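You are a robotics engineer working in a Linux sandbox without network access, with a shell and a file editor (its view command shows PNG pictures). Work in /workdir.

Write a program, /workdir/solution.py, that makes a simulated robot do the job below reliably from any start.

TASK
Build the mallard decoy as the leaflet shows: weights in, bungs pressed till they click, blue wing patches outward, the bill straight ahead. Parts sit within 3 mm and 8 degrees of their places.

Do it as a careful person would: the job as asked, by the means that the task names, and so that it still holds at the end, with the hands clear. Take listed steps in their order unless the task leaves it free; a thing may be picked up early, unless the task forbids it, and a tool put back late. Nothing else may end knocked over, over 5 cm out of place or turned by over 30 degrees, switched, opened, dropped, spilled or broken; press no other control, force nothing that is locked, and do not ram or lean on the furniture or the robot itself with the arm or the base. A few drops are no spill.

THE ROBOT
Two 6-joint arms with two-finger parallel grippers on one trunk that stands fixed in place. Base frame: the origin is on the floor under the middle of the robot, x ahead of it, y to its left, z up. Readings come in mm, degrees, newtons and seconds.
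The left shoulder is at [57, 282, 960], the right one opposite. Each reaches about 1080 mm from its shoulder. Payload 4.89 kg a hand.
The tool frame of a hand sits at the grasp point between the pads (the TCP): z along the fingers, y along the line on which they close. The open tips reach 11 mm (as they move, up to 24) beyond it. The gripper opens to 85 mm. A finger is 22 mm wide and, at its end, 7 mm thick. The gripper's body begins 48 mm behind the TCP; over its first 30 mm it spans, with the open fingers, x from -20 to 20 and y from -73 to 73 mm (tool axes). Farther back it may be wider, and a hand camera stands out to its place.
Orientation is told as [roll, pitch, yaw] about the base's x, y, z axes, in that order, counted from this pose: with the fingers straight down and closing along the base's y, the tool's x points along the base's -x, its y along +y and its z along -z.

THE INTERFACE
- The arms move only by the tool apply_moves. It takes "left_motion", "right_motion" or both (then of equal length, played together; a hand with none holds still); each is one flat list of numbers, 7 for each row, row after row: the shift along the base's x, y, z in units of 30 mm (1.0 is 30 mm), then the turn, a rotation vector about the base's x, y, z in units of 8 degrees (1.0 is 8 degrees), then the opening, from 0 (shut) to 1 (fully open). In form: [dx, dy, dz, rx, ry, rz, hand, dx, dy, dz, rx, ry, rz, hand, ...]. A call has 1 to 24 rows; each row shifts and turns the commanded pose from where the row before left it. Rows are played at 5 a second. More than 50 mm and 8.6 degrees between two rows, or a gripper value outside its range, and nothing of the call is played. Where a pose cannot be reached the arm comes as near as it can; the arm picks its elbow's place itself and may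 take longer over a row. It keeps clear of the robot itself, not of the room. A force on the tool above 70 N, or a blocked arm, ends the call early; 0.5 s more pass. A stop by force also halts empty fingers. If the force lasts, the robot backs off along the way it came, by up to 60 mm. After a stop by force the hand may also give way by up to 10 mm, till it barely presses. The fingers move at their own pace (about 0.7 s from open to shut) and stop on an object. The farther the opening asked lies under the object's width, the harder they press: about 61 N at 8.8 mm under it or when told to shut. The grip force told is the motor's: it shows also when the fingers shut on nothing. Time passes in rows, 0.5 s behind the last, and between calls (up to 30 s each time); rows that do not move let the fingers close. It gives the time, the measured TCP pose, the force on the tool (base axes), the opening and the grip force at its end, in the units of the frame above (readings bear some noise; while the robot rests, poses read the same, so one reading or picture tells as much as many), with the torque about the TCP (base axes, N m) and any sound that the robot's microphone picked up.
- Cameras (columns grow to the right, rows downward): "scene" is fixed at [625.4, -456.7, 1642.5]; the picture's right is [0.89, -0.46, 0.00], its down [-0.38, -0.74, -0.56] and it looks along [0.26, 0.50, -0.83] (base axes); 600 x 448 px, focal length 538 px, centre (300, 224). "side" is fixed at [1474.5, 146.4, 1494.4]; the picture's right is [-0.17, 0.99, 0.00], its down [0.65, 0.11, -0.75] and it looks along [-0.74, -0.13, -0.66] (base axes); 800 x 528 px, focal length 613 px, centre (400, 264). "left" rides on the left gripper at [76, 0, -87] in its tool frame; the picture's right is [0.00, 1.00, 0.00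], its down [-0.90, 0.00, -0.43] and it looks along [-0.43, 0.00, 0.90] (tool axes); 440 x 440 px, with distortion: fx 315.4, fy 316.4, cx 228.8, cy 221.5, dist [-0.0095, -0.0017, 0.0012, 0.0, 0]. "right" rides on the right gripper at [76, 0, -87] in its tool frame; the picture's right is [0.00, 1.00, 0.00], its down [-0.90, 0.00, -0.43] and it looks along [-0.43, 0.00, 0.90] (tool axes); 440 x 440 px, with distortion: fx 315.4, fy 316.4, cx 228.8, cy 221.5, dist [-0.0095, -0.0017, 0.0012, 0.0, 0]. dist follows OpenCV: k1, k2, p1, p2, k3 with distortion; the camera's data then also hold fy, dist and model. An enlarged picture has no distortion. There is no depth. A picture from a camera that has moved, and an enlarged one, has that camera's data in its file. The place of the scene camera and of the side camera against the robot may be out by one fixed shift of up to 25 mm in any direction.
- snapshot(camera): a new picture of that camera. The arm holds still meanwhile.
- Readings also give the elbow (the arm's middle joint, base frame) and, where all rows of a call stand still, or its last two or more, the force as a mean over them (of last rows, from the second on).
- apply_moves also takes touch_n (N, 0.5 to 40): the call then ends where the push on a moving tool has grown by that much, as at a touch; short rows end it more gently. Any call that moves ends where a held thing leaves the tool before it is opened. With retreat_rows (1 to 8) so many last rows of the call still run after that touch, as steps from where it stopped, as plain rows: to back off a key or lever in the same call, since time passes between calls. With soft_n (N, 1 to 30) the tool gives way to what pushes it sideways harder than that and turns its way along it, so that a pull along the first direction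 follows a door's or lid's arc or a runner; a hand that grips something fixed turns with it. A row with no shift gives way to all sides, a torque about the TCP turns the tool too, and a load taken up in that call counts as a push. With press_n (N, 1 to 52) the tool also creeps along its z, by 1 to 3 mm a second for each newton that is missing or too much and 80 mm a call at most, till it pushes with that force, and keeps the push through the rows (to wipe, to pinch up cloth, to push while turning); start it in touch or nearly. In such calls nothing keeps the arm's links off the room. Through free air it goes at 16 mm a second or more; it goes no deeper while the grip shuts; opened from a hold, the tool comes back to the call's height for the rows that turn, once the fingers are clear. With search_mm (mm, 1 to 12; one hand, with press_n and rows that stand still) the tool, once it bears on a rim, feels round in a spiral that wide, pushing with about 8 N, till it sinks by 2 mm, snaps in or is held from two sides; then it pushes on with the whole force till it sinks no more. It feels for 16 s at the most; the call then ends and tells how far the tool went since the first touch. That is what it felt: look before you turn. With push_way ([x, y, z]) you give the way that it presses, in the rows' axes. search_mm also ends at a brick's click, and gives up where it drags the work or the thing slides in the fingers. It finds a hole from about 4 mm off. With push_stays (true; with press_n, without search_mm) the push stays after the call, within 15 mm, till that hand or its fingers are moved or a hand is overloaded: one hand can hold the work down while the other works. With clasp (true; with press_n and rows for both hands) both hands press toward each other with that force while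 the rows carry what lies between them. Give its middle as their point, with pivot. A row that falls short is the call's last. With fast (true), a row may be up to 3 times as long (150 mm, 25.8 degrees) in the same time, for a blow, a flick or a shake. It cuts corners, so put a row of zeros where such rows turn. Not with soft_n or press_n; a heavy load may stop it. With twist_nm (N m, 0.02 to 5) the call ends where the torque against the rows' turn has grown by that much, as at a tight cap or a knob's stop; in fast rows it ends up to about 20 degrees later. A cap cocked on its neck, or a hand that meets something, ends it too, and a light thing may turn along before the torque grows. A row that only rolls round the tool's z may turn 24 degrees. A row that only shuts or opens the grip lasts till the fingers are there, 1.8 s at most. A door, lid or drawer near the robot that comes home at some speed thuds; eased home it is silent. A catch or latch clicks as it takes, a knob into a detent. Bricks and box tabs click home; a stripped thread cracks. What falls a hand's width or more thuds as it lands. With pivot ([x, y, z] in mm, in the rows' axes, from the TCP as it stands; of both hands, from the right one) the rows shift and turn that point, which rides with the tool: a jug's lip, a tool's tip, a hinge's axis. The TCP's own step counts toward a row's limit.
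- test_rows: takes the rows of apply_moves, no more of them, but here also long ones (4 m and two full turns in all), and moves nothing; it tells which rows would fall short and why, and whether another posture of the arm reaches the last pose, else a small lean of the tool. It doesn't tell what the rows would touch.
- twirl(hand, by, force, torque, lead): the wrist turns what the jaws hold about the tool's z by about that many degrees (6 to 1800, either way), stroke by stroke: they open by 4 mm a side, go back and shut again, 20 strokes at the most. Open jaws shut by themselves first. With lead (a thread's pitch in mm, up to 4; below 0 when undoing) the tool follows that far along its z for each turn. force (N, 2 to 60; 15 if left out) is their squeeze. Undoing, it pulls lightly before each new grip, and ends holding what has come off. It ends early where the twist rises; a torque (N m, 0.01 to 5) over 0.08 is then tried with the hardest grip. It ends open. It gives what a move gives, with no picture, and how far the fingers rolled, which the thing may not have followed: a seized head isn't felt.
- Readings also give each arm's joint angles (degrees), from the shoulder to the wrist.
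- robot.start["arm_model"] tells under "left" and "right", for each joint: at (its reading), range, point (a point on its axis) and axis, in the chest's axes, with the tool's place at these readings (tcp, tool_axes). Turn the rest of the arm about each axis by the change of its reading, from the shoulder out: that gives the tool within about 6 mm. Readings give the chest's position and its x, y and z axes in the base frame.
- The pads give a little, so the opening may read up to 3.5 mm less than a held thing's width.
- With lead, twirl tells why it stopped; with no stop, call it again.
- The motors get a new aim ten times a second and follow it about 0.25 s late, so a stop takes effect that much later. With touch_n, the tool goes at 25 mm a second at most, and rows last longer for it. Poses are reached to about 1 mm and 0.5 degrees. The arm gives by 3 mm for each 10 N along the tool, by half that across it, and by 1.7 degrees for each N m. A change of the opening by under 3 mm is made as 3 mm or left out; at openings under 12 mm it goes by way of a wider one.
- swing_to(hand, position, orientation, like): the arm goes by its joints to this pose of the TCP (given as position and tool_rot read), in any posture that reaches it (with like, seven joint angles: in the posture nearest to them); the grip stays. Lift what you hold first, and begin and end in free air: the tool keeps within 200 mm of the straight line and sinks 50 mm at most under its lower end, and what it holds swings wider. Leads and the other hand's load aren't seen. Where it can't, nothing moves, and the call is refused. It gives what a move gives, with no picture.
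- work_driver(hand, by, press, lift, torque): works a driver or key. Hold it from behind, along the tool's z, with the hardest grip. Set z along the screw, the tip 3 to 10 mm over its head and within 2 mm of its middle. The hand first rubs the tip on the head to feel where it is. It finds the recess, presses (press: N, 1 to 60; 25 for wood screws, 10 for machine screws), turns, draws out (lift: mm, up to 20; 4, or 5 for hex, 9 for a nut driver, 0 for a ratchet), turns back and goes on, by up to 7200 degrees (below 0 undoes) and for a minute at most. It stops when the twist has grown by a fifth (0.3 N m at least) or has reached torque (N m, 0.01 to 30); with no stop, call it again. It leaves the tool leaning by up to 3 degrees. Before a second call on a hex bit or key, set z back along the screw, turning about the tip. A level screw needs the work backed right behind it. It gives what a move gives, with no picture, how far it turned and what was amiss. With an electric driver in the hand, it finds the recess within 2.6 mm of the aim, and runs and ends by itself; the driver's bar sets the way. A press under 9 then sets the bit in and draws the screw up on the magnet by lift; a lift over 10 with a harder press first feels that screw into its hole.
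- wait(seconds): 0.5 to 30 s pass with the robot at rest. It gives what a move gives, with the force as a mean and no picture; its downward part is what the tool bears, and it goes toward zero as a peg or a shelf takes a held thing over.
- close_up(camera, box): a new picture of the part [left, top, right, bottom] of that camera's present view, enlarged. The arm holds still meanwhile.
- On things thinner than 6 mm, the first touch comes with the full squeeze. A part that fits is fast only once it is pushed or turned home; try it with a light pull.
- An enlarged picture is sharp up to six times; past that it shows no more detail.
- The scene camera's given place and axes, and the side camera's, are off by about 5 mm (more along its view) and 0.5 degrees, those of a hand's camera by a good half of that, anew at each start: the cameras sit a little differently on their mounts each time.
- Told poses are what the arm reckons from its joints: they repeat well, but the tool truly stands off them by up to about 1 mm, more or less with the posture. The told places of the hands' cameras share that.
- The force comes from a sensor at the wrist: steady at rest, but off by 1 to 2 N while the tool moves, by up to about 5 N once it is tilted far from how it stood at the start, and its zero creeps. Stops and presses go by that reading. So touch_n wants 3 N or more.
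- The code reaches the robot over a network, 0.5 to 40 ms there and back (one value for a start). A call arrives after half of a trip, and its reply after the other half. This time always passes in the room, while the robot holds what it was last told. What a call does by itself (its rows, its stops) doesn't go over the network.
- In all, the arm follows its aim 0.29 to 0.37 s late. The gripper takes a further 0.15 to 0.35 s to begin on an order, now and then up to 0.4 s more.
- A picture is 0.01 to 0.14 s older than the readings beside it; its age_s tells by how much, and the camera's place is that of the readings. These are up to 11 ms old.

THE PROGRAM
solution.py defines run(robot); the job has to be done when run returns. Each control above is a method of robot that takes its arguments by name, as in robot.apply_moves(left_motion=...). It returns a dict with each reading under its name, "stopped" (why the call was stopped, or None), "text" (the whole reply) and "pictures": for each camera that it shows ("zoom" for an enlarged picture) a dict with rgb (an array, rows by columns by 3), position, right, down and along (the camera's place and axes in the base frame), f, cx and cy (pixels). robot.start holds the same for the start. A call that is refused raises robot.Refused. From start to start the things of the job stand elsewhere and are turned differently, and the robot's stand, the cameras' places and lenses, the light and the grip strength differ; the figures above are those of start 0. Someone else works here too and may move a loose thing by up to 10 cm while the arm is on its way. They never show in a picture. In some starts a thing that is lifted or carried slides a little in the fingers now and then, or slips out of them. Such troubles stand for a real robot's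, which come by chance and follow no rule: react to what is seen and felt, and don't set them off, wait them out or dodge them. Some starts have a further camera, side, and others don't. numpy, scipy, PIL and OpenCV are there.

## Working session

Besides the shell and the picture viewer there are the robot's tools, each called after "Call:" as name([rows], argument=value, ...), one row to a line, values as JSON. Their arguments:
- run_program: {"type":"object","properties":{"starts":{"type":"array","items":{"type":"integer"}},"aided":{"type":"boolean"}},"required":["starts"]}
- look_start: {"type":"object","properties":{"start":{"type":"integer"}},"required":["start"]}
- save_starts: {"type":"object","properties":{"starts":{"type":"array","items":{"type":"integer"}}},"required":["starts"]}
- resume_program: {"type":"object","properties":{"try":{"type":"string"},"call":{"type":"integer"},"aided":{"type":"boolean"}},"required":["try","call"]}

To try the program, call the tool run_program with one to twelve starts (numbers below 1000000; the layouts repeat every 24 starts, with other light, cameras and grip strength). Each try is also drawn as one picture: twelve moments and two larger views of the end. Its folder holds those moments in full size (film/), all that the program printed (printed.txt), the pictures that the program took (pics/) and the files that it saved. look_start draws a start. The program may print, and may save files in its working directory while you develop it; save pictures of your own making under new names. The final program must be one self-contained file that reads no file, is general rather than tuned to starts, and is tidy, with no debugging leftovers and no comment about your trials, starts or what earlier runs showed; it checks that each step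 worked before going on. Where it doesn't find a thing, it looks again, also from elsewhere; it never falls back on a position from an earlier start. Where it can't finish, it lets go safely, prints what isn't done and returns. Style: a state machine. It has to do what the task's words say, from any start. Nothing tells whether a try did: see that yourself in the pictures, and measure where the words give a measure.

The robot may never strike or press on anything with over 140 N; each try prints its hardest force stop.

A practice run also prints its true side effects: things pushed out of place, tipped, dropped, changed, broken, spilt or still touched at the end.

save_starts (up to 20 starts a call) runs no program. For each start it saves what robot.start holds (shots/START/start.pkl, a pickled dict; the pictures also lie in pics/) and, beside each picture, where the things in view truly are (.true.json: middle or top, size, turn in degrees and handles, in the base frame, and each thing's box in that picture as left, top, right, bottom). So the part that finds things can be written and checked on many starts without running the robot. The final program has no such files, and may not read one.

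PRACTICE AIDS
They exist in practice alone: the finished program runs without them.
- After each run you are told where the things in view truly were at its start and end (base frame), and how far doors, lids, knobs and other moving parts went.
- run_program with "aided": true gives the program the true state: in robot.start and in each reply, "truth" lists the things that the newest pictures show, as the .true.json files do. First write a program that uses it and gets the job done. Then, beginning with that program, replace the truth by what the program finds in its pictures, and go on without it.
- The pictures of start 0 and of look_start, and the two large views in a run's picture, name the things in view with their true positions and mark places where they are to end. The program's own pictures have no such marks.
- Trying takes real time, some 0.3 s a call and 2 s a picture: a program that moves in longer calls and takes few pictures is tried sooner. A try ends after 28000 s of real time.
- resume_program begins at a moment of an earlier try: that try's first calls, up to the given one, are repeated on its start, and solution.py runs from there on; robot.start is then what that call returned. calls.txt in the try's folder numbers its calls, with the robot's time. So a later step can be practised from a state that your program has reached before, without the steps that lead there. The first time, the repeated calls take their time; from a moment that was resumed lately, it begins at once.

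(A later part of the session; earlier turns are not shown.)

View /tmp/m.png

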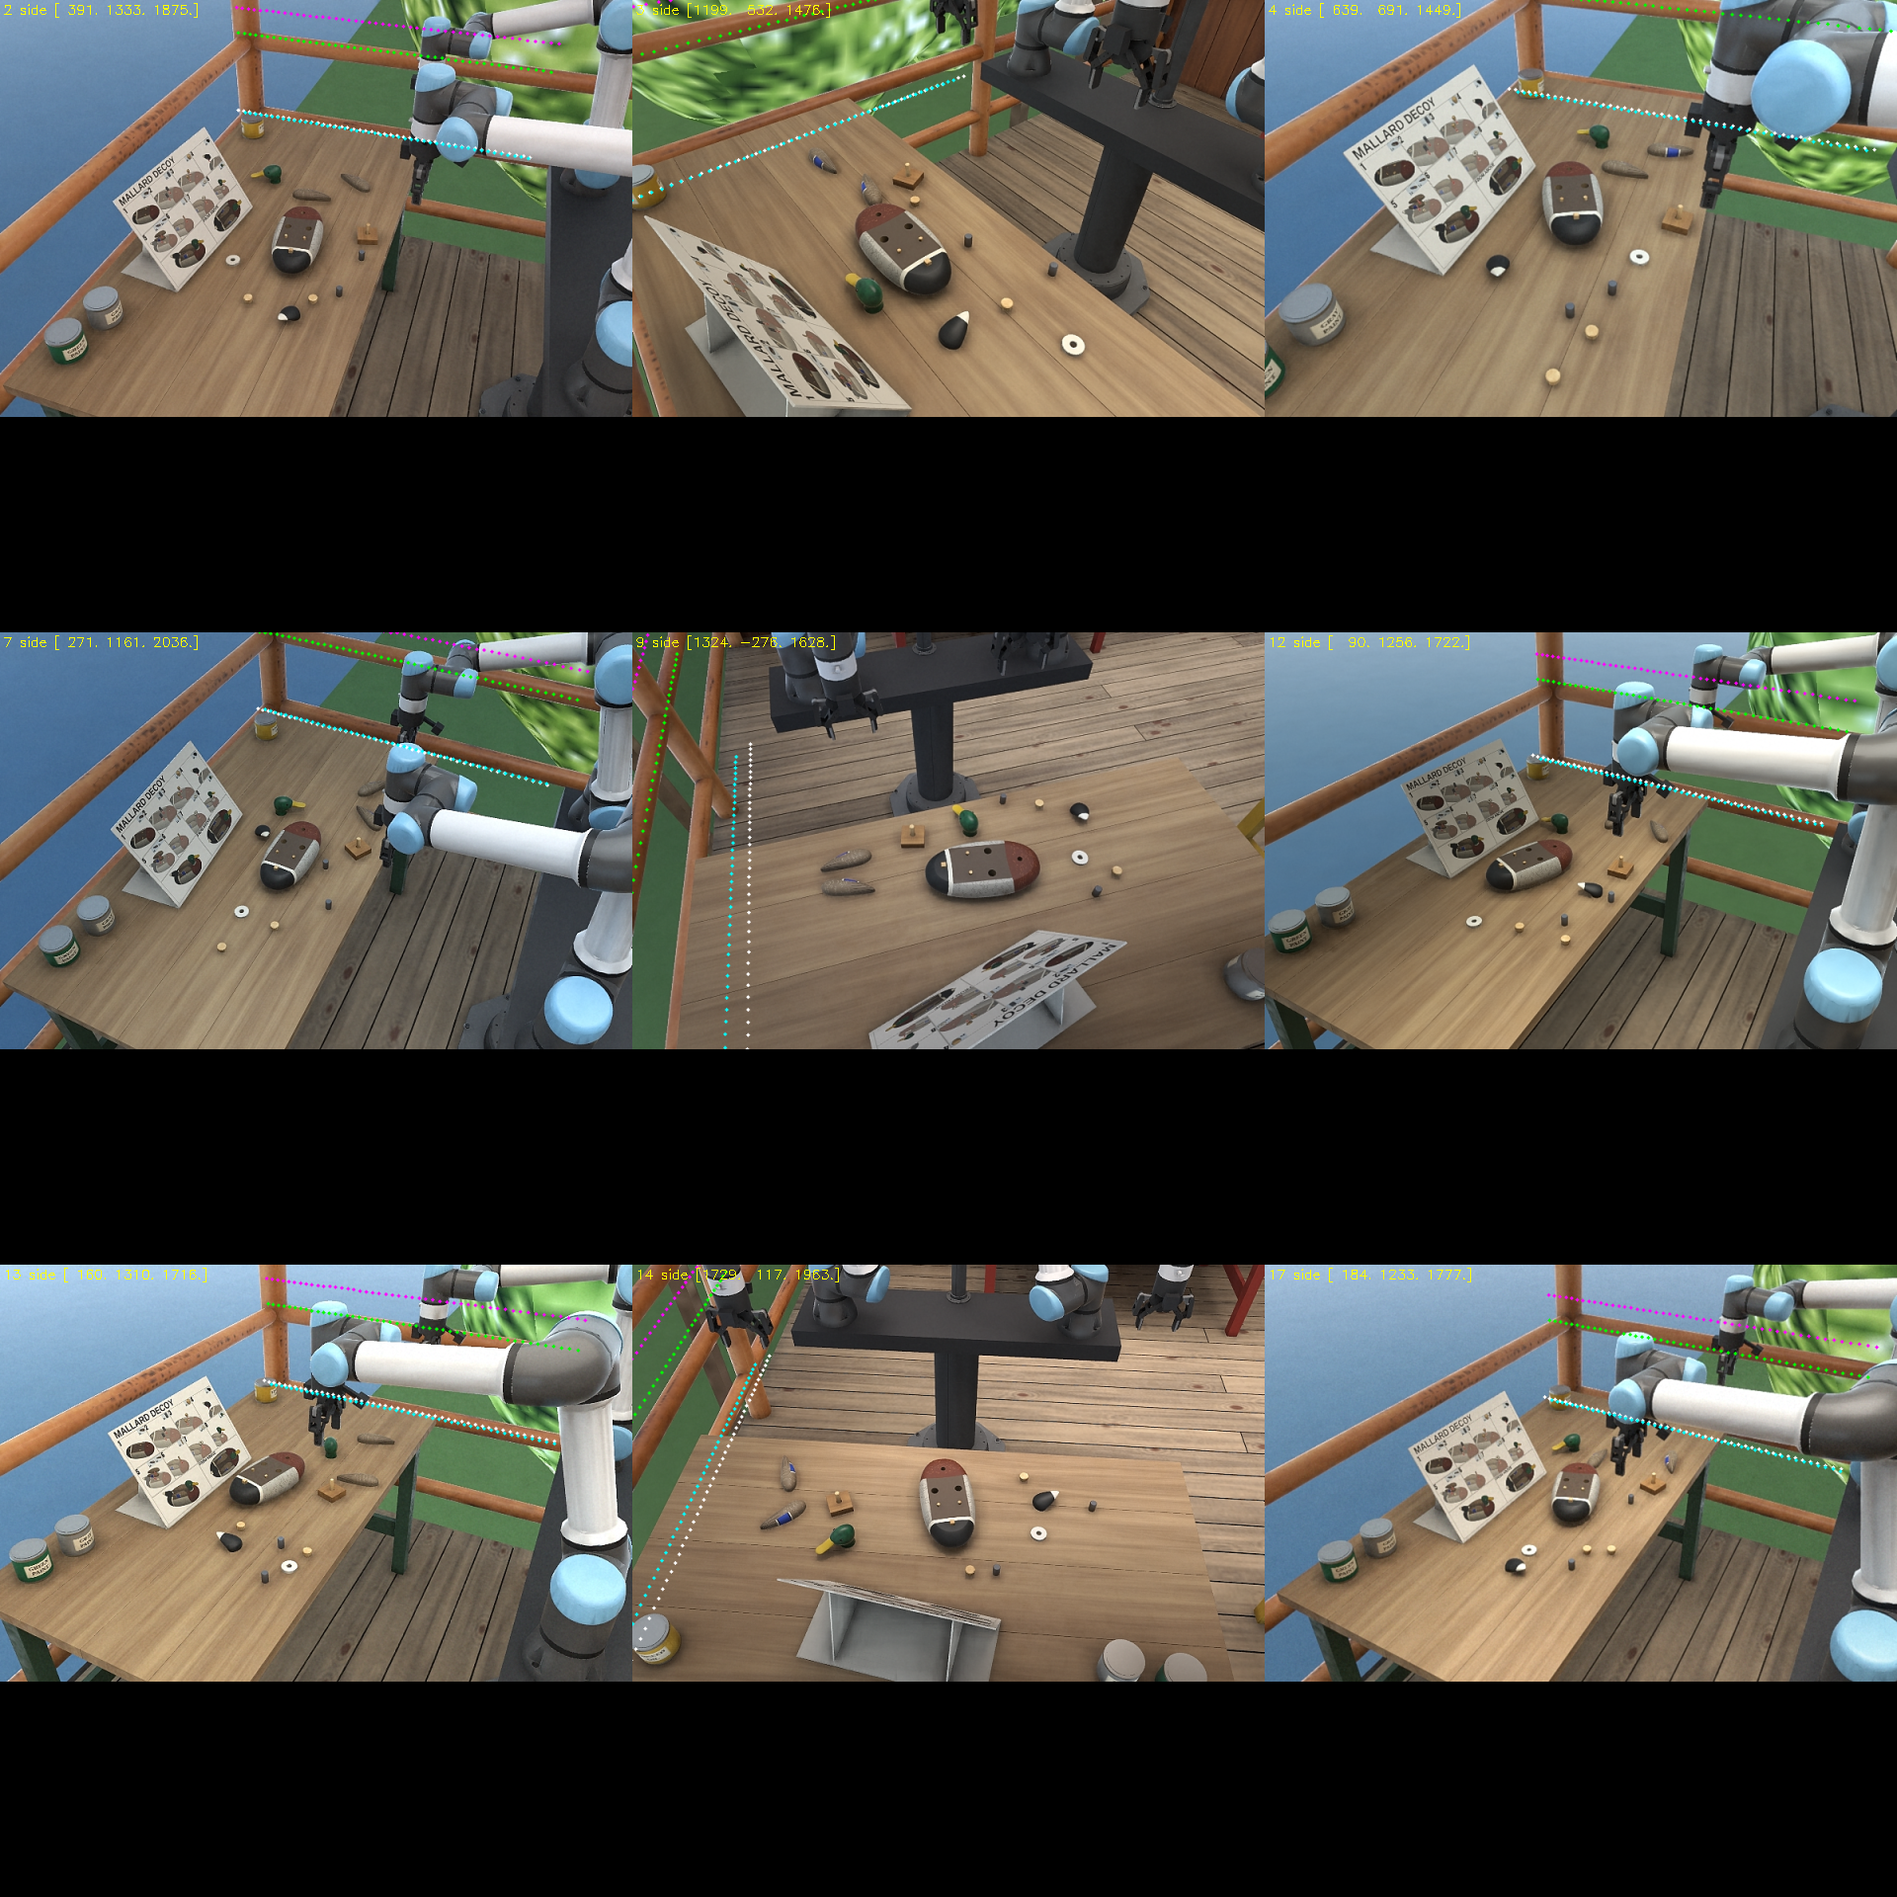

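```bash
cd /workdir; for r in runs/014_*; do echo $r; grep -E "== SEAT|seat: |press |search|seated|snap|over:" $r/printed.txt | cut -c1-130 | sed 's/  */ /g' | head -75; done | head -190
```

```text
runs/014_start0
== SEAT weight [call 45 t 75.6 cpu 6]
 over: [-0.4 -0.16 3.19 0.04 -0.02 0.21]
 seat: touched False height -15.61 want -12.0 F [-0.6 0.6 -0.5]
 seated at [ -0.46 -0.23 -16.04 -0. 0.28 0.23]
 #15 seated: 0.51 n 43 [-0.34 0.08 -0.79 -0.09 -0.3 0. ]
== SEAT weight [call 63 t 112.0 cpu 8]
 over: [ 0. 0.6 2.61 0.34 0.3 45.07]
 seat: touched False height -14.29 want -12.0 F [-0.2 0.1 -0.2]
 seated at [ -0.11 0.42 -14.29 0.19 0.69 45.04]
 #25 seated: 0.55 n 42 [-0.23 0.01 -0.24 -0.03 -0.18 -0. ]
== SEAT bung [call 80 t 142.0 cpu 12]
 over: [ 0.4 0.02 3.54 -0.16 -0.22 -0.02]
 seat: touched True height -1.26 want -9.0 F [-0.2 0.5 0.4]
 press 12: F [-0.1 -0.5 12.7] above floor -1.1 None
 press 24: F [-2.5 -0.1 23.3] above floor inf None
 ~~ heard: snap
 press 32: F [-1.5 1.3 26.9] above floor inf None
 seated at [ 0.16 0.01 -8.8 0.59 -0.4 0.14]
 #35 seated: 0.88 n 200 [-0.3 0.09 0.46 0.37 0.18 -0. ]
== SEAT bung [call 101 t 176.4 cpu 15]
 over: [ 0.17 -0.66 3.09 0.07 -0.46 0.16]
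 seat: touched True height -1.91 want -9.0 F [ 0. 1.1 -0.2]
 press 12: F [-1.3 0.7 11.8] above floor -0.8 None
 press 24: F [-2.6 1.6 22.4] above floor inf None
 ~~ heard: snap
 press 32: F [-2.4 1.3 29.8] above floor inf None
 seated at [ 0.38 -0.02 -9.17 -0.15 -0.21 0.2 ]
 #45 seated: 0.85 n 187 [-0.05 0.18 0.24 -0.16 -0.1 0. ]
== SEAT tail [call 123 t 213.8 cpu 18]
 over: [ 0.38 -0.32 14.03 -0.22 0.07 -0.05]
 seat: touched True height 0.43 want 0.0 F [0.4 0.5 1. ]
 seated at [ 0.21 -0.55 -0.13 -0.21 0.1 0.07]
 #55 seated: 0.88 n 115 [ 0.01 -0.41 -0.42 0.03 0.37 -0.02]
== SEAT left wing [call 139 t 239.7 cpu 22]
 over: [ 0.16 -0.31 14.07 -0.02 -0.1 -0.04]
 seat: touched True height 0.87 want 0.0 F [-0.1 0.2 1.2]
 seated at [ 0.29 -0.53 0.72 0.19 -0.12 -0.09]
 #65 seated: 0.85 n 156 [ 0.01 -0.72 0.35 -0.27 0.09 -0.15]
== SEAT right wing [call 173 t 315.3 cpu 28]
 over: [-0.05 0.42 13.03 -0.05 0.12 -0.15]
 seat: touched True height 0.83 want 0.0 F [ 0.4 -0.2 0.9]
 seated at [ 0.12 0.32 0.84 -0.35 -0.05 -0.01]
 #78 seated: 0.83 n 151 [-0.27 0.05 0.54 0.04 0.15 -0.31]
runs/014_start1
== SEAT weight [call 44 t 72.0 cpu 6]
 over: [ -0.03 -0.39 2.82 0.44 0.31 120. ]
 seat: touched False height -14.38 want -12.0 F [-0.1 0. 0.4]
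 seated at [ -0.08 0.1 -14.26 0.36 0.34 119.98]
 #15 seated: 0.53 n 38 [ 0.11 0.13 0.16 -0.13 0.08 -0. ]
== SEAT weight [call 60 t 97.7 cpu 8]
 over: [-0.04 0.55 2.62 0.09 -0.37 75.26]
 seat: touched False height -14.68 want -12.0 F [-0.1 -0.2 0. ]
 seated at [ 0.24 0.34 -14.55 -0.09 -0.23 75.26]
 #25 seated: 0.74 n 34 [-0.12 0.11 -0.14 -0.11 -0.07 0. ]
== SEAT bung [call 76 t 123.7 cpu 11]
 over: [ 0.23 -0.08 3.28 -0.51 0.29 119.57]
 seat: touched True height -1.21 want -9.0 F [0.7 0. 0.5]
 press 12: F [-0.7 -1.4 11.1] above floor -0.8 None
 press 24: F [-1.9 0. 24. ] above floor inf None
 ~~ heard: snap
 press 32: F [-0.3 -0.5 26.3] above floor inf None
 seated at [ -0.08 0.14 -8.89 -0.14 0.32 119.49]
 #35 seated: 0.83 n 193 [ 0.06 -0.02 0.48 -0.17 0.1 -0. ]
== SEAT bung [call 98 t 163.3 cpu 14]
 over: [ 0.17 -0.39 3.24 -0.12 0.14 0.36]
 seat: touched True height -1.96 want -9.0 F [ 0.5 0.3 -0.1]
 press 12: F [ 1. 0.7 11.7] above floor -0.6 None
 press 24: F [-2.1 0.2 20.1] above floor inf None
 ~~ heard: snap
 press 32: F [-1.3 -1.1 31.1] above floor inf None
 seated at [ 0.39 0.02 -9.07 0.12 -0.65 0.13]
 #45 seated: 0.86 n 201 [-0.16 -0.04 0.27 -0. 0.08 -0. ]
runs/014_start2
== SEAT weight [call 45 t 79.0 cpu 6]
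 over: [-0.71 0.37 2.39 -0.44 0.28 59.89]
 seat: touched False height -13.81 want -12.0 F [ 0.6 -0.4 -0.6]
 seated at [ -0.16 -0.33 -13.7 -0.48 0.09 59.9 ]
 #15 seated: 0.61 n 41 [-0.16 -0.1 -0.46 0.06 -0.14 -0. ]
== SEAT weight [call 61 t 104.0 cpu 8]
 over: [-0.2 0.16 3.85 0.18 0.16 0.21]
 seat: touched False height -14.25 want -12.0 F [ 0.1 -1.1 1. ]
 seated at [ -0.25 -0.01 -14.1 0.24 0.35 0.37]
 #25 seated: 0.52 n 42 [-0.13 -0.07 -0.3 0.05 -0.09 0. ]
== SEAT bung [call 77 t 129.0 cpu 11]
 over: [ 0.72 -0.25 2.9 -0.34 -0.38 59.68]
 seat: touched True height -2.80 want -9.0 F [-0.6 -1.2 0.7]
 press 12: F [-0.4 0.3 11.2] above floor -0.8 None
 press 24: F [-2. -0.8 19.4] above floor inf None
 ~~ heard: snap
 press 32: F [-2.6 0.2 30.6] above floor inf None
 seated at [ 0.29 0.15 -9.13 -0.02 -0.43 59.79]
 #35 seated: 0.84 n 197 [-0.14 -0.09 0.53 0.07 -0.01 -0. ]
== SEAT bung [call 100 t 171.9 cpu 14]
 over: [ 0.24 0.08 3.12 0.13 0.07 -0.13]
 seat: touched True height -2.68 want -9.0 F [ 0.5 -1.7 0.8]
 press 12: F [ 1.7 -2.4 9.9] above floor -0.8 None
 ~~ heard: snap
 press 24: F [-1.7 -1.1 19.3] above floor inf None
 seated at [-0.12 0.06 -8.06 0.38 -0.33 -0.02]
 #45 seated: 0.82 n 237 [-0.33 0.07 1.27 0.38 -0.1 0. ]
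== SEAT tail [call 121 t 210.3 cpu 17]
 over: [ 0.07 -0.1 13.08 -0.15 0.02 0.17]
 seat: touched True height -0.32 want 0.0 F [-0.7 -0.8 1.4]
 seated at [ 0.36 0.33 -0.09 -0.09 -0.06 0.26]
 #55 seated: 0.81 n 126 [ 0.06 0.31 -0.62 0.07 0.51 0.17]
== SEAT left wing [call 154 t 287.4 cpu 24]
 over: [-0.77 0.98 13.04 0.12 0.16 -0.15]
 seat: touched True height 0.16 want 0.0 F [ 0.2 -0.7 2. ]
 seated at [-0.44 0.53 0.06 0.38 -0.03 -0.28]
 #68 seated: 0.85 n 200 [-0.24 0.45 0.08 -0.06 -0.12 -0.37]
== SEAT right wing [call 173 t 326.5 cpu 28]
 over: [ 0.1 0.52 13.12 0.24 -0.1 -0.03]
 seat: touched True height 18.82 want 0.0 F [-4.7 -0.7 12.9]
== SEAT right wing [call 206 t 398.1 cpu 30]
 over: [-0.1 -0.63 12.71 -0.08 -0.19 0.03]
 seat: touched True height 0.82 want 0.0 F [-1. -1.8 1.5]
 seated at [ 0.33 -0.07 0.77 0.01 0.08 0.28]
 #90 seated: 0.80 n 152 [-0.05 0.18 0.55 0.25 0.13 0.46]
== SEAT dowel [call 223 t 426.2 cpu 33]
 over: [-0.16 0.23 2.94 0.18 0.04 44.84]
 seat: touched True height -1.66 want -22.0 F [-0.3 -1.7 1.1]
 press 12: F [-2. -0.8 11. ] above floor -1.2 None
 press 24: F [-1.2 -2.8 19.6] above floor 14.5 None
 press 32: F [-0.6 -1.4 22.7] above floor 2.0 None
 press 40: F [ 0. -1.6 35.2] above floor -9.2 None
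 press 46: F [-2.2 -0.8 45.6] above floor -9.2 None
 seated at [ 3.99 3.86 -24.88 0.66 -1.75 44.89]
 #100 seated: 0.90 n 110 [ 0.17 0.35 -0.24 -0.37 0.51 -0. ]
== SEAT ring [call 247 t 469.7 cpu 36]
 over: [ -0.93 -0.89 30.87 0.09 -0.1 -150.25]
 seat: touched True height 26.08 want 0.0 F [-0.2 -0.3 -0.9]
 press 12: F [-1.9 0.3 6.1] above floor -25.3 None
 seated at [ -0.26 -0.1 0.65 0.16 -0.08 -150.25]
 #110 seated: 0.65 n 381 [-0. -0.11 1.5 -0.19 0.03 -0. ]
== SEAT head [call 284 t 563.2 cpu 48]
 over: [ 0.08 -0.02 30.48 -0.29 0.21 0.05]
 seat: touched False height 8.38 want 9.0 F [-0.6 -1. 4.6]
 seated at [ 1. 0.27 8.64 -0.48 -0.97 -0.04]
 #123 seated: 0.89 n 183 [ 0.48 0.24 1.39 -0.1 -0.07 0.19]
 #125 seated: 0.90 n 49 [-0.17 0.66 -0.22 0.09 0.49 0.71]
 #126 seated: 0.88 n 159 [-0.3 -0.13 0.73 -0.15 -0.03 -0.4 ]
 #127 seated: 0.93 n 159 [-0.17 0.21 1.23 0.65 0.3 0.23]
 #128 seated: 0.65 n 129 [-0.32 0.32 0.73 -0.02 -0.54 -0.43]
runs/014_start3
== SEAT weight [call 44 t 72.8 cpu 6]
 over: [ 0.2 0.32 2.57 0.1 -0.24 120.36]
 seat: touched False height -13.63 want -12.0 F [-0.6 0.2 -0.6]
 seated at [ 0.24 0.56 -13.99 -0.31 -0.2 120.4 ]
 #15 seated: 0.62 n 39 [ 0.18 0.16 0.16 -0.19 0.15 0. ]
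== SEAT weight [call 61 t 100.8 cpu 8]
 over: [-0.3 -0.41 3.62 -0.34 0.05 -0.19]
 seat: touched False height -15.08 want -12.0 F [-0.2 0. -0.2]
 seated at [ -0.16 -0.09 -14.81 -0.29 0.05 -0.26]
 #25 seated: 0.55 n 42 [-0.29 -0.01 -0.43 -0.02 -0.24 0. ]
== SEAT bung [call 78 t 131.4 cpu 12]
 over: [ -0.16 -0.31 3.06 0.03 -0.11 120.42]
 seat: touched True height -3.04 want -9.0 F [-0.4 -0.1 0.2]
 press 12: F [-0.1 -1. 11.2] above floor -1.3 None
 ~~ heard: snap
 press 24: F [-2.8 -2.5 22.6] above floor inf None
 seated at [ -0.18 -0.01 -9.09 0.42 0.41 120.1 ]
 #35 seated: 0.75 n 195 [ 0.12 -0.19 0.51 -0.09 0.04 0. ]
== SEAT bung [call 101 t 176.9 cpu 14]
 over: [-0.11 -0.44 2.32 -0.01 0. 59.93]
 seat: touched True height -3.08 want -9.0 F [0.5 0. 0.2]
 press 12: F [ 0. 0.6 11.4] above floor -0.6 None
 press 24: F [-2.6 1.9 21.9] above floor inf None
 ~~ heard: snap
 press 32: F [-2.9 0.2 31.2] above floor inf None
 seated at [ 0.19 0.54 -9.32 0.38 -0.37 59.93]
 #45 seated: 0.81 n 197 [-0.07 -0.07 0.43 0.07 -0.07 -0. ]
== SEAT tail [call 122 t 213.6 cpu 18]
 over: [-0.58 -0.57 12.42 -0.15 0.15 -0.15]
 seat: touched False height -0.58 want 0.0 F [-0.4 0.3 3.4]
 seated at [-0.6 -0.22 -0.09 -0.2 0.42 -0.35]
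 #55 seated: 0.73 n 172 [-0.27 -0.03 0.03 -0.45 0.68 0.08]
== SEAT left wing [call 140 t 247.8 cpu 21]
 over: [-0.04 0.72 13.32 0.21 -0.19 -0.29]
 seat: touched True height 3.72 want 0.0 F [-1. -0.8 -0.3]
 press 12: F [-1.7 -1.3 11.2] above floor -3.1 None
 seated at [ 0.13 0.28 0.92 1. 0.16 -0.2 ]
 #65 seated: 0.76 n 140 [-0.22 0.05 0.32 0.07 0.41 -0.32]
== SEAT right wing [call 160 t 285.1 cpu 24]
 over: [ 0.07 0.69 12.43 0.25 -0.23 -0.21]
 seat: touched False height 0.93 want 0.0 F [-3.3 -0.8 5.6]
 seated at [-0.18 0.59 0.76 0.06 0.12 0.3 ]
 #75 seated: 0.80 n 155 [-0.37 0.57 0.65 0.05 0.12 0.29]
== SEAT dowel [call 177 t 312.4 cpu 27]
 over: [ 0.07 0.38 2.7 -0.04 0.12 -0.25]
```

```bash
cd /workdir && wc -l src/* dev/* && cat src/01_geometry.py src/02_shapes.py src/02b_job.py
```

```text
     83 src/01_geometry.py
    307 src/02_shapes.py
     82 src/02b_job.py
    144 src/03_vision.py
    193 src/04_finder.py
    179 src/05_arm.py
    256 src/06_planner.py
    323 src/07_machine.py
     13 dev/aid.py
    119 dev/base.py
   5530 dev/body.res
   5374 dev/body2.res
      4 dev/build.sh
     28 dev/common3.py
     12 dev/data.py
     20 dev/e1.py
     31 dev/e2.py
     24 dev/e3.py
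     24 dev/e4.py
     37 dev/fbody.py
     11 dev/fbody2.py
     34 dev/ffing.py
     29 dev/fhead.py
    753 dev/fing.res
    128 dev/fitlib.py
     15 dev/fround.py
     34 dev/ftail.py
     16 dev/ftail2.py
     42 dev/fwing.py
    640 dev/head.res
     73 dev/hooks.py
     13 dev/lib.py
      2 dev/m9.res
     12 dev/mont.py
      8 dev/resume.sh
     12 dev/show.py
    567 dev/tail.res
    475 dev/tail2.res
      8 dev/truth.py
     24 dev/vz.py
   1201 dev/wing.res
     13 dev/x1.py
     38 dev/x2.py
  16931 total
"""Builds the mallard decoy.

A state machine takes the parts in the leaflet's order.  Things are found by their colours and
measured by fitting their outlines to the pictures of the hand cameras.  Every grasp is chosen so
that the arm reaches both the part and its seat without touching anything else.

Lengths are in mm, angles in degrees, forces in N; poses are 4 x 4 matrices.
"""
from collections import Counter
from dataclasses import dataclass
from enum import Enum, auto
from functools import lru_cache
from itertools import product

import cv2
import numpy as np
from numpy.linalg import inv, norm
from numpy.polynomial.polynomial import polyval
from scipy.interpolate import CubicSpline
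from scipy.spatial import ConvexHull
from scipy.spatial.transform import Rotation


# ---------------------------------------------------------------------------------- poses

def pose(rotation, position=(0, 0, 0)):
    result = np.eye(4)
    result[:3, :3], result[:3, 3] = rotation, position
    return result


def shift(x=0.0, y=0.0, z=0.0):
    return pose(np.eye(3), (x, y, z))


def turn(x=0.0, y=0.0, z=0.0):
    """Turns about x, then about y, then about z."""
    return pose(Rotation.from_euler("xyz", (x, y, z), degrees=True).as_matrix())


def twist(values):
    """The pose for a shift and a rotation vector."""
    return pose(Rotation.from_rotvec(values[3:], degrees=True).as_matrix(), values[:3])


def untwist(frame):
    return np.r_[frame[:3, 3], Rotation.from_matrix(frame[:3, :3]).as_rotvec(degrees=True)]


def moved(frame, points):
    """Points in a frame, or in each of a stack of frames, as seen from outside."""
    offset = frame[:3, 3] if frame.ndim == 2 else frame[..., None, :3, 3]
    return np.asarray(points, float) @ np.swapaxes(frame[..., :3, :3], -1, -2) + offset


def mean_pose(frames):
    frames = np.array(frames)
    return pose(Rotation.from_matrix(frames[:, :3, :3]).mean().as_matrix(), frames[:, :3, 3].mean(0))


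def apart(a, b):
    """The distance and the angle between two poses."""
    step = untwist(inv(a) @ b)
    return norm(step[:3]), norm(step[3:])


def heading(frame):
    return np.degrees(np.arctan2(frame[1, 0], frame[0, 0]))


def tilt(frame):
    return np.degrees(np.arccos(np.clip(frame[..., 2, 2], -1, 1)))


def unit(vectors):
    return vectors / (norm(vectors, axis=-1, keepdims=True) + 1e-12)


def vectors(x, y, z):
    return np.stack(np.broadcast_arrays(x, y, z), -1).astype(float)


FINGERS_DOWN = turn(y=180)


# ---------------------------------------------------------------------------------- shapes
# A solid is a nearly convex stack of rings: an array of (rings, points in a ring, 3).

def smooth(rows, times=3):
    steps = np.arange((len(rows) - 1) * times + 1) / times
    return CubicSpline(np.arange(len(rows)), rows)(steps)


def around(count):
    angles = np.arange(count) * 2 * np.pi / count
    return np.cos(angles), np.sin(angles)


def loft(rows, count=64, power=1.0):
    """Level ellipses, each given as (z, front x, back x, half width)."""
    z, front, back, half = np.transpose(rows)[..., None]
    cos, sin = (np.sign(v) * np.abs(v) ** power for v in around(count))
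    return vectors((front + back) / 2 + (front - back) / 2 * cos, half * sin, z)


def lathe(profile, x=0.0, y=0.0, count=40):
    """Level circles, each given as (radius, z)."""
    return loft([(z, r, -r, r) for r, z in profile], count) + (x, y, 0)


def rod(radius, length, chamfer):
    return lathe([(radius - chamfer, 0), (radius, chamfer), (radius, length - chamfer),
                  (radius - chamfer, length)])


def prism(rows):
    """Level rectangles, each given as (z, least x, most x, least y, most y)."""
    return np.array([[(x0, y0, z), (x1, y0, z), (x1, y1, z), (x0, y1, z)]
                     for z, x0, x1, y0, y1 in rows], float)


def closed(ring):
    return np.r_[ring, ring[:1]]


def circle(radius, z, x=0.0, y=0.0):
    return closed(lathe([(radius, z)], x, y)[0])


def facets(solid):
    """The four corners of each facet, the two lids included."""
    lids = solid[[0, -1]].mean(1, keepdims=True) + 0 * solid[:1]
    rings = np.r_[lids[:1], solid, lids[1:]]
    beside = np.roll(rings, -1, 1)
    return np.stack([rings[:-1], beside[:-1], beside[1:], rings[1:]])


def outward(corners):
    normals = unit(np.cross(corners[2] - corners[0], corners[3] - corners[1]))
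    middles = corners.mean(0)
    return normals * np.sign(np.sum(normals * (middles - middles.mean((0, 1)))))


def bounding_planes(solid):
    planes = ConvexHull(solid.reshape(-1, 3), qhull_options="QJ").equations
    return planes[np.unique(np.round(planes[:, :3] * 12), axis=0, return_index=True)[1]]


def screened(planes, eye, points, slack):
    """Which points a convex solid, shrunk by the slack, hides from the eye."""
    rates = (points - eye) @ planes[:, :3].T
    cuts = -(planes[:, :3] @ eye + planes[:, 3] + slack) / np.where(rates == 0, 1e-12, rates)
    enters = np.where(rates < 0, cuts, 0).max(1)
    return enters < np.minimum(np.where(rates >= 0, cuts, 1).min(1), 1)


def skin(solid, spacing):
    """Evenly spread points on a solid, with their normals."""
    corners = facets(solid)
    points, normals = [], []
    for (a, b, c, d), normal in zip(corners.swapaxes(0, 1), outward(corners)):
        across, along = (int(max(norm(p, axis=1).max(), norm(q, axis=1).max()) / spacing * 1.5) + 2
                         for p, q in ((b - a, c - d), (d - a, c - b)))
        u = np.linspace(0, 1, across)[:, None, None, None]
        v = np.linspace(0, 1, along)[:, None, None]
        spread = (a + (b - a) * u) * (1 - v) + (d + (c - d) * u) * v
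        points.append(spread.reshape(-1, 3))
        normals.append((normal + 0 * spread).reshape(-1, 3))
    points, normals = np.concatenate(points), np.concatenate(normals)
    keep = np.unique(np.round(points / spacing), axis=0, return_index=True)[1]
    return points[keep], normals[keep]


class Shape:
    """Solids with the creases and paint borders that show on them, and the mouths of their bores."""

    def __init__(self, solids, lines=(), paint=None, slack=0.15, spacing=2.0, mouths=()):
        self.solids, self.lines, self.mouths = solids, list(lines), mouths
        self.slack, self.spacing = slack, spacing
        self.sizes = np.array([norm(np.ptp(each.reshape(-1, 3), axis=0)) for each in solids + self.lines])
        self.hulls = [bounding_planes(solid) for solid in solids]
        self.facets = [(corners.mean(0), outward(corners)) for corners in map(facets, solids)]
        skins = [skin(solid, spacing) for solid in solids]
        self.points, self.normals = (np.concatenate(each) for each in zip(*skins))
        self.colours = paint(*self.points.T) if paint else None
        self.middle = (self.points.min(0) + self.points.max(0)) / 2
        self.radius = norm(self.points - self.middle, axis=1).max()

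    def encloses(self, points, margin):
        return np.any([np.max(points @ hull[:, :3].T + hull[:, 3], -1) < margin for hull in self.hulls], 0)

    def hides(self, eye, points, slack):
        hidden = np.any([screened(hull, eye, points, slack) for hull in self.hulls], 0)
        for middle, radius in self.mouths:
            crossing = eye + (points - eye) * (middle[2] - eye[2]) / (points[:, 2:] - eye[2])
            hidden &= norm(crossing - middle, axis=1) > radius
        return hidden

    def edges(self, eye, pixel):
        """Points on the outlines and lines that the eye sees, with their directions.  They lie
        closer on small features."""
        pieces = []
        for solid, (middles, normals) in zip(self.solids, self.facets):
            facing = np.sum(normals * (eye - middles), -1) > 0
            rim = facing[1:] != facing[:-1]
            rib = (facing != np.roll(facing, 1, 1))[1:-1]
            pieces.append((np.r_[solid[rim], solid[:-1][rib]],
                           np.r_[np.roll(solid, -1, 1)[rim], solid[1:][rib]]))
        pieces += [(line[:-1], line[1:]) for line in self.lines]
        starts, ends = (np.concatenate(each) for each in zip(*pieces))
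        owners = np.repeat(np.arange(len(pieces)), [len(piece[0]) for piece in pieces])
        spacing = np.maximum(np.minimum(self.sizes[owners] / 55, 2.5), 2.5 * pixel)
        steps = ends - starts
        lengths = norm(np.cross(steps, unit(starts - eye)), axis=1) / spacing + 1e-9
        total = np.cumsum(lengths)
        marks = np.arange(0.5, total[-1])
        which = np.searchsorted(total, marks)
        points = ends[which] - steps[which] * ((total[which] - marks) / lengths[which])[:, None]
        seen = np.ones(len(points), bool)
        for index, hull in enumerate(self.hulls):
            seen &= (owners[which] == index) | ~screened(hull, eye, points, self.slack)
        return points[seen], steps[which][seen]


# Each part has its origin on its underside, in the socket or the axis that locates it, and its x
# toward the decoy's front.  The body has its origin on the table under its middle.

DECK = 60.9
BORES = ((15, 31), (15, -31))
WING_PEGS = ((-35, 27), (-35, -27))
NECK_X, TAIL_X = 87, -95
WHITE, BLACK, GREY, RED, GREEN, YELLOW, BLUE, BROWN, DARK_BROWN, PALE_WOOD, OAK = range(11)


def plain(colour):
    return lambda x, y, z: np.full(len(x), colour)


def body_shape():
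    rows = [(0.9, 117.4, -116.85, 59.75), (8.9, 129.6, -129.5, 64.85), (18.9, 136.7, -137.2, 68.7),
            (30.9, 138.85, -139.8, 69.85), (42.9, 136.8, -137.3, 68.85), (53.9, 129.1, -128.35, 64.7),
            (DECK, 118.95, -117.45, 58.8)]
    hull = loft(smooth(rows), 72, 0.85)
    hull[..., 1] *= 1 + 0.045 * hull[..., 0] / 140
    pegs = [lathe([(4, DECK), (4, DECK + 7.05), (3.25, DECK + 7.8)], *at, 20) for at in WING_PEGS]
    pegs.append(prism([(DECK + z, TAIL_X - h, TAIL_X + h, -h, h)
                       for z, h in ((0, 5.55), (9.2, 5.55), (10.2, 4.55))]))
    lines = [circle(9.38, DECK, *at) for at in BORES] + [circle(6.25, DECK, NECK_X)]
    lines += [vectors([-40, 50], y, DECK) for y in (48.95, -48.95)]
    for x, bow, half in ((-86, -2.65, 33), (-76, -2.8, 38), (56.45, 2.85, 46)):
        y = np.linspace(-half, half, 13)
        lines.append(vectors(x + bow * (y / 49) ** 2, y, DECK))

    def paint(x, y, z):
        return np.select([z > DECK + 1, x > 58, x < -87, x < -77, np.abs(y) > 49],
                         [PALE_WOOD, RED, BLACK, WHITE, WHITE], DARK_BROWN)

    return Shape([hull] + pegs, lines, paint, 0.3, 3, [(np.r_[at, DECK], 8.3) for at in BORES])


def wing_shape(side):
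    """The left wing for side 1, the right one for side -1."""
    cos, sin = around(64)
    x = 65 * cos
    y = polyval(cos, (-0.63, 4.07, -4.32, 1.0)) + sin * polyval(cos, (18.96, 8.16, 1.5, 0.85, -2.29))
    dome = [(8.85, 1, 1, 0), (14.2, 0.971, 0.965, 0.57), (19.6, 0.842, 0.839, 4.15),
            (23.53, 0.646, 0.63, 9.24), (25.86, 0.419, 0.408, 14.2), (26.75, 0.229, 0.1, 13.2)]
    z, length, width, ahead = np.r_[[(0, 0.989, 0.983, 0)], smooth(dome, 2)].T[..., None]
    solid = vectors(x * length + ahead - 26.92, y * width - 0.33, z)

    def patch_border(at):
        return 10.8 + 0.094 * at

    def bar(at):
        """A line across the patch, from the wing's foot to the patch's upper border."""
        cut = np.array([(at, np.interp(at, ring[32::-1, 0], ring[32::-1, 1]), ring[0, 2])
                        for ring in solid])
        top = np.interp(-patch_border(at), -cut[1:, 1], cut[1:, 2])
        return np.r_[cut[cut[:, 2] < top], [(at, patch_border(at), top)]]

    lines = [bar(at) for at in (-53.11, -49.84, -17.35, -13.86)]
    lines.append(np.array([bar(at)[-1] for at in np.linspace(-53.11, -13.86, 7)]))

    def paint(x, y, z):
        outside = (y * side < patch_border(x)) | (x < -53.1) | (x > -13.9)
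        return np.select([outside, (x < -49.8) | (x > -17.4)], [BROWN, WHITE], BLUE)

    return Shape([solid * (1, side, 1)], [line * (1, side, 1) for line in lines], paint, slack=0.6)


def tail_shape():
    rows = [(0, 17.45, -17.55, 24), (6, 17.35, -20.2, 24.95), (12, 17.55, -28.35, 24.45),
            (18, 15.2, -39, 21.95), (23, 6.6, -45.35, 17.7), (27, -3.55, -51.65, 12.45),
            (29.5, -21.85, -52.8, 8.15), (31, -45.1, -53, 3.25)]
    angles = np.linspace(-np.pi / 2, np.pi / 2, 25)
    cos, sin = np.cos(angles), np.sin(angles)
    border = vectors(-34.94 + 2 * cos ** 2, 14.26 * sin, 22.18 + 9 * cos)
    return Shape([loft(smooth(rows))], [border], lambda x, y, z: np.where(x < -34, WHITE, BLACK), 0.9)


def head_shape():
    skull = [(10, 13.5, -15.1, 15.05), (17, 23.3, -17.6, 17.85), (25, 34.2, -21.4, 21.4),
             (33, 40.2, -22.9, 22.2), (42, 40.4, -22.9, 21.3), (51, 35.2, -20.95, 17.95),
             (58, 25.85, -15.85, 12.95), (62, 16.4, -8.35, 7), (63.7, 7.6, 0.1, 0.3)]
    bill = [(36, 34.15, 11.25, 10.45), (47, 30.85, 11.1, 8.05), (58, 26.6, 11.5, 5),
            (68, 24.35, 11.75, 3.85), (75, 23.2, 11.2, 3.3), (80, 22.5, 7.95, 3.1),
            (82.25, 22.15, 4.4, 2.1), (82.95, 22.1, 1.65, 0.65)]
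    x, z, wide, high = smooth(bill).T[..., None]
    cos, sin = around(32)
    eye = [(3.46 * np.cos(a), 45.93 + 3.46 * np.sin(a)) for a in np.radians([-80, -40, 0, 40, 80])]
    solids = [loft(smooth(skull)), lathe([(19.5, 0), (18.1, 9.7), (17, 22)]),
              vectors(x, wide * cos, z + high * sin), lathe(eye, 20, 17.7, 12), lathe(eye, 20, -17.7, 12)]
    return Shape(solids, (), lambda x, y, z: np.where(x > 41, YELLOW, GREEN), 0.3)


def weight_shape():
    return Shape([rod(8.8, 30, 1.15)], [circle(7.6, 30), circle(7.6, 0)], plain(GREY), spacing=1.5)


def bung_shape():
    solids = [lathe([(12, 9), (12, 17.5), (10.5, 19)]), lathe([(8, 0), (9.1, 1.15), (9.1, 10)])]
    return Shape(solids, [circle(10.5, 19), circle(12, 17.5)], plain(PALE_WOOD), spacing=1.5)


def dowel_shape():
    lines = [circle(4.6, 50), circle(6, 48.6), circle(4.6, 0), circle(6, 1.4)]
    return Shape([rod(6, 50, 1.4)], lines, plain(PALE_WOOD), spacing=1.5)


def ring_shape():
    lines = [circle(radius, z) for radius in (19.5, 7.4) for z in (0, 9)] + [circle(20.5, 8)]
    return Shape([rod(20.5, 9, 1)], lines, lambda x, y, z: np.where(np.hypot(x, y) > 7, WHITE, DARK_BROWN))


def block_shape():
    solid = prism([(z, -30, 30, -30, 30) for z in (0, 20)])
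    return Shape([solid], [closed(solid[1])], plain(OAK))


def leaflet_shape():
    return Shape([prism([(0, -95, 96, -210, 210), (265, 41, 44, -210, 210)])], (), plain(WHITE), spacing=4)


def finger_tip(opening):
    """How far the finger tips reach beyond the TCP."""
    shut = 1 - opening / 85
    return np.sqrt(57.15 ** 2 - (opening / 2 - 5.34) ** 2) - 31.99 - 0.51 * shut + 0.12 * shut ** 2


def pad_outline(opening):
    """The x and z of a finger pad's rim, from one upper corner round the tip to the other."""
    arc = np.radians(np.linspace(0, 90, 7))
    half = np.r_[[(10.98, -37.46)], np.c_[6.08 + 4.9 * np.cos(arc), 4.9 * np.sin(arc) - 4.9]]
    return np.r_[half, half[::-1] * (-1, 1)] + (0, finger_tip(opening))


def pads_shape(opening):
    """The edges of the finger pads that face the hand's camera, in the tool frame."""
    x, z = pad_outline(opening).T
    inner = opening / 2 + 0.14 - 0.17 * (1 - opening / 85)
    first = 3 if opening > 20 else 9
    lines = [vectors(x[first:], inner, z[first:]), vectors(x[3], [inner, inner + 6.62], z[3]),
             vectors(x[0], [inner + 1.56, inner + 6.62], z[0]), vectors(-x[0], [inner, inner + 3], z[0])]
    lines += [vectors(x[0], inner + depth, [z[0], z.max() - 4]) for depth in (1.56, 6.62)]
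    palm = prism([(depth, -5, 5, -5, 5) for depth in (-200, -190)])
    return Shape([palm], [line * (1, side, 1) for line in lines for side in (1, -1)], spacing=10)


@lru_cache(maxsize=None)
def hand_shape(opening, sweep=0):
    """The gripper in its tool frame, with the room that the fingers need to open by the sweep."""
    inner, outer, tip = opening / 2, (opening + sweep) / 2, finger_tip(opening)
    x, z = pad_outline(opening).T
    finger = [np.array([vectors(x, y, z) for y in (inner, outer + 6.7)]),
              prism([(depth, -7.5, 7.5, inner + 6, outer + 13.5) for depth in (tip - 41, tip - 6)]),
              prism([(tip - 38, -14, 14, inner, outer + 14), (tip - 45, -14, 14, inner - 1, outer + 28),
                     (tip - 49, -14, 14, inner - 2, outer + 32), (-72, -20, 20, 8, 73),
                     (-110, -20, 20, 8, 73)])]
    palm = [prism([(-48, -20, 20, -35, 35), (-78, -20, 20, -40, 40)]),
            lathe([(42, -78), (45, -200)], count=12),
            prism([(depth, -68, -38, -25, 25) for depth in (-88, -152)])]
    return Shape([solid * (1, side, 1) for solid in finger for side in (1, -1)] + palm, spacing=5)


CAMERA_HOUSING = Shape([np.array([vectors([58, 94, 110, 74], y, [-94, -77, -111, -129])
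                                  for y in (-20, 20)])], spacing=5)


def hand_points(opening, sweep=0):
    return np.r_[hand_shape(round(opening), sweep).points, CAMERA_HOUSING.points]


# ---------------------------------------------------------------------------------- the job

@dataclass(eq=False)
class Kind:
    """A kind of thing and, for a part, how it is held."""
    name: str
    shape: Shape
    is_round: bool = False
    width: float = 0.0          # between the pads
    pinch: tuple = (0, 0, 0)    # the point between the pads
    floor: float = 0.0          # the fingers stay above this height
    skew: float = 0.0           # the pads close along y turned by this angle
    shallower: tuple = (0,)     # where room is short, the fingers may stay higher by so much


BODY = Kind("body", body_shape())
LEAFLET = Kind("leaflet", leaflet_shape())
BLOCK = Kind("dowel block", block_shape())
WEIGHT = Kind("weight", weight_shape(), True, 17.6, (0, 0, 25), 17)
BUNG = Kind("bung", bung_shape(), True, 24, (0, 0, 14.5), 10.5)
TAIL = Kind("tail", tail_shape(), False, 50, (-2.5, 0, 7.5), 2)
LEFT_WING = Kind("left wing", wing_shape(1), False, 41.2, (-4, 0, 8.8), 2, 1.3)
RIGHT_WING = Kind("right wing", wing_shape(-1), False, 41.2, (-4, 0, 8.8), 2, -1.3)
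DOWEL = Kind("dowel", dowel_shape(), True, 12, (0, 0, 42), 32)
RING = Kind("ring", ring_shape(), True, 41, (0, 0, 5.5), 1.8)
HEAD = Kind("head", head_shape(), False, 44.4, (8.5, 0, 35), 22, 0, (0, 4, 8))


@dataclass(eq=False)
class Step:
    """A part and its seat on the body; the heights are those of the part's underside."""
    kind: Kind
    place: tuple
    meets: float        # here it meets the rim or the peg
    let_go: float       # here the fingers let go of it
    home: float         # here it ends
    tight: bool = False
    clicks: bool = False

    def seat(self, height=None):
        return shift(*self.place, self.home if height is None else height)

    def is_met(self, where):
        """Tells whether a part with this pose on the body sits as it should."""
        off = inv(self.seat()) @ where
        middle = self.kind.shape.middle
        angle = tilt(off) if self.kind.is_round else norm(untwist(off)[3:])
        return norm(moved(off, middle) - middle) < 2.2 and off[2, 3] < (1.3 if self.tight else 2) and angle < 5


STEPS = ([Step(WEIGHT, bore, DECK, DECK - 12, DECK - 41) for bore in BORES]
         + [Step(BUNG, bore, DECK, DECK - 9, DECK - 9, tight=True, clicks=True) for bore in BORES]
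         + [Step(TAIL, (TAIL_X, 0), DECK + 10, DECK, DECK),
            Step(LEFT_WING, BORES[0], DECK + 10, DECK, DECK),
            Step(RIGHT_WING, BORES[1], DECK + 10, DECK, DECK),
            Step(DOWEL, (NECK_X, 0), DECK, DECK - 22, DECK - 22, tight=True),
            Step(RING, (NECK_X, 0), DECK + 28, DECK, DECK),
            Step(HEAD, (NECK_X, 0), DECK + 28, DECK + 9, DECK + 9)])


@lru_cache(maxsize=None)
def assembly(steps):
    """The body's shape with the parts of these steps in their seats."""
    solids, lines = list(BODY.shape.solids), list(BODY.shape.lines)
    for step in steps:
        solids += [moved(step.seat(), solid) for solid in step.kind.shape.solids]
        lines += [moved(step.seat(), line) for line in step.kind.shape.lines]
    return Shape(solids, lines, slack=0.3, spacing=20)


@dataclass(eq=False)
class Thing:
    kind: Kind
    pose: np.ndarray

    def points(self):
        return moved(self.pose, self.kind.shape.points)

    def middle(self):
        return moved(self.pose, self.kind.shape.middle)
```

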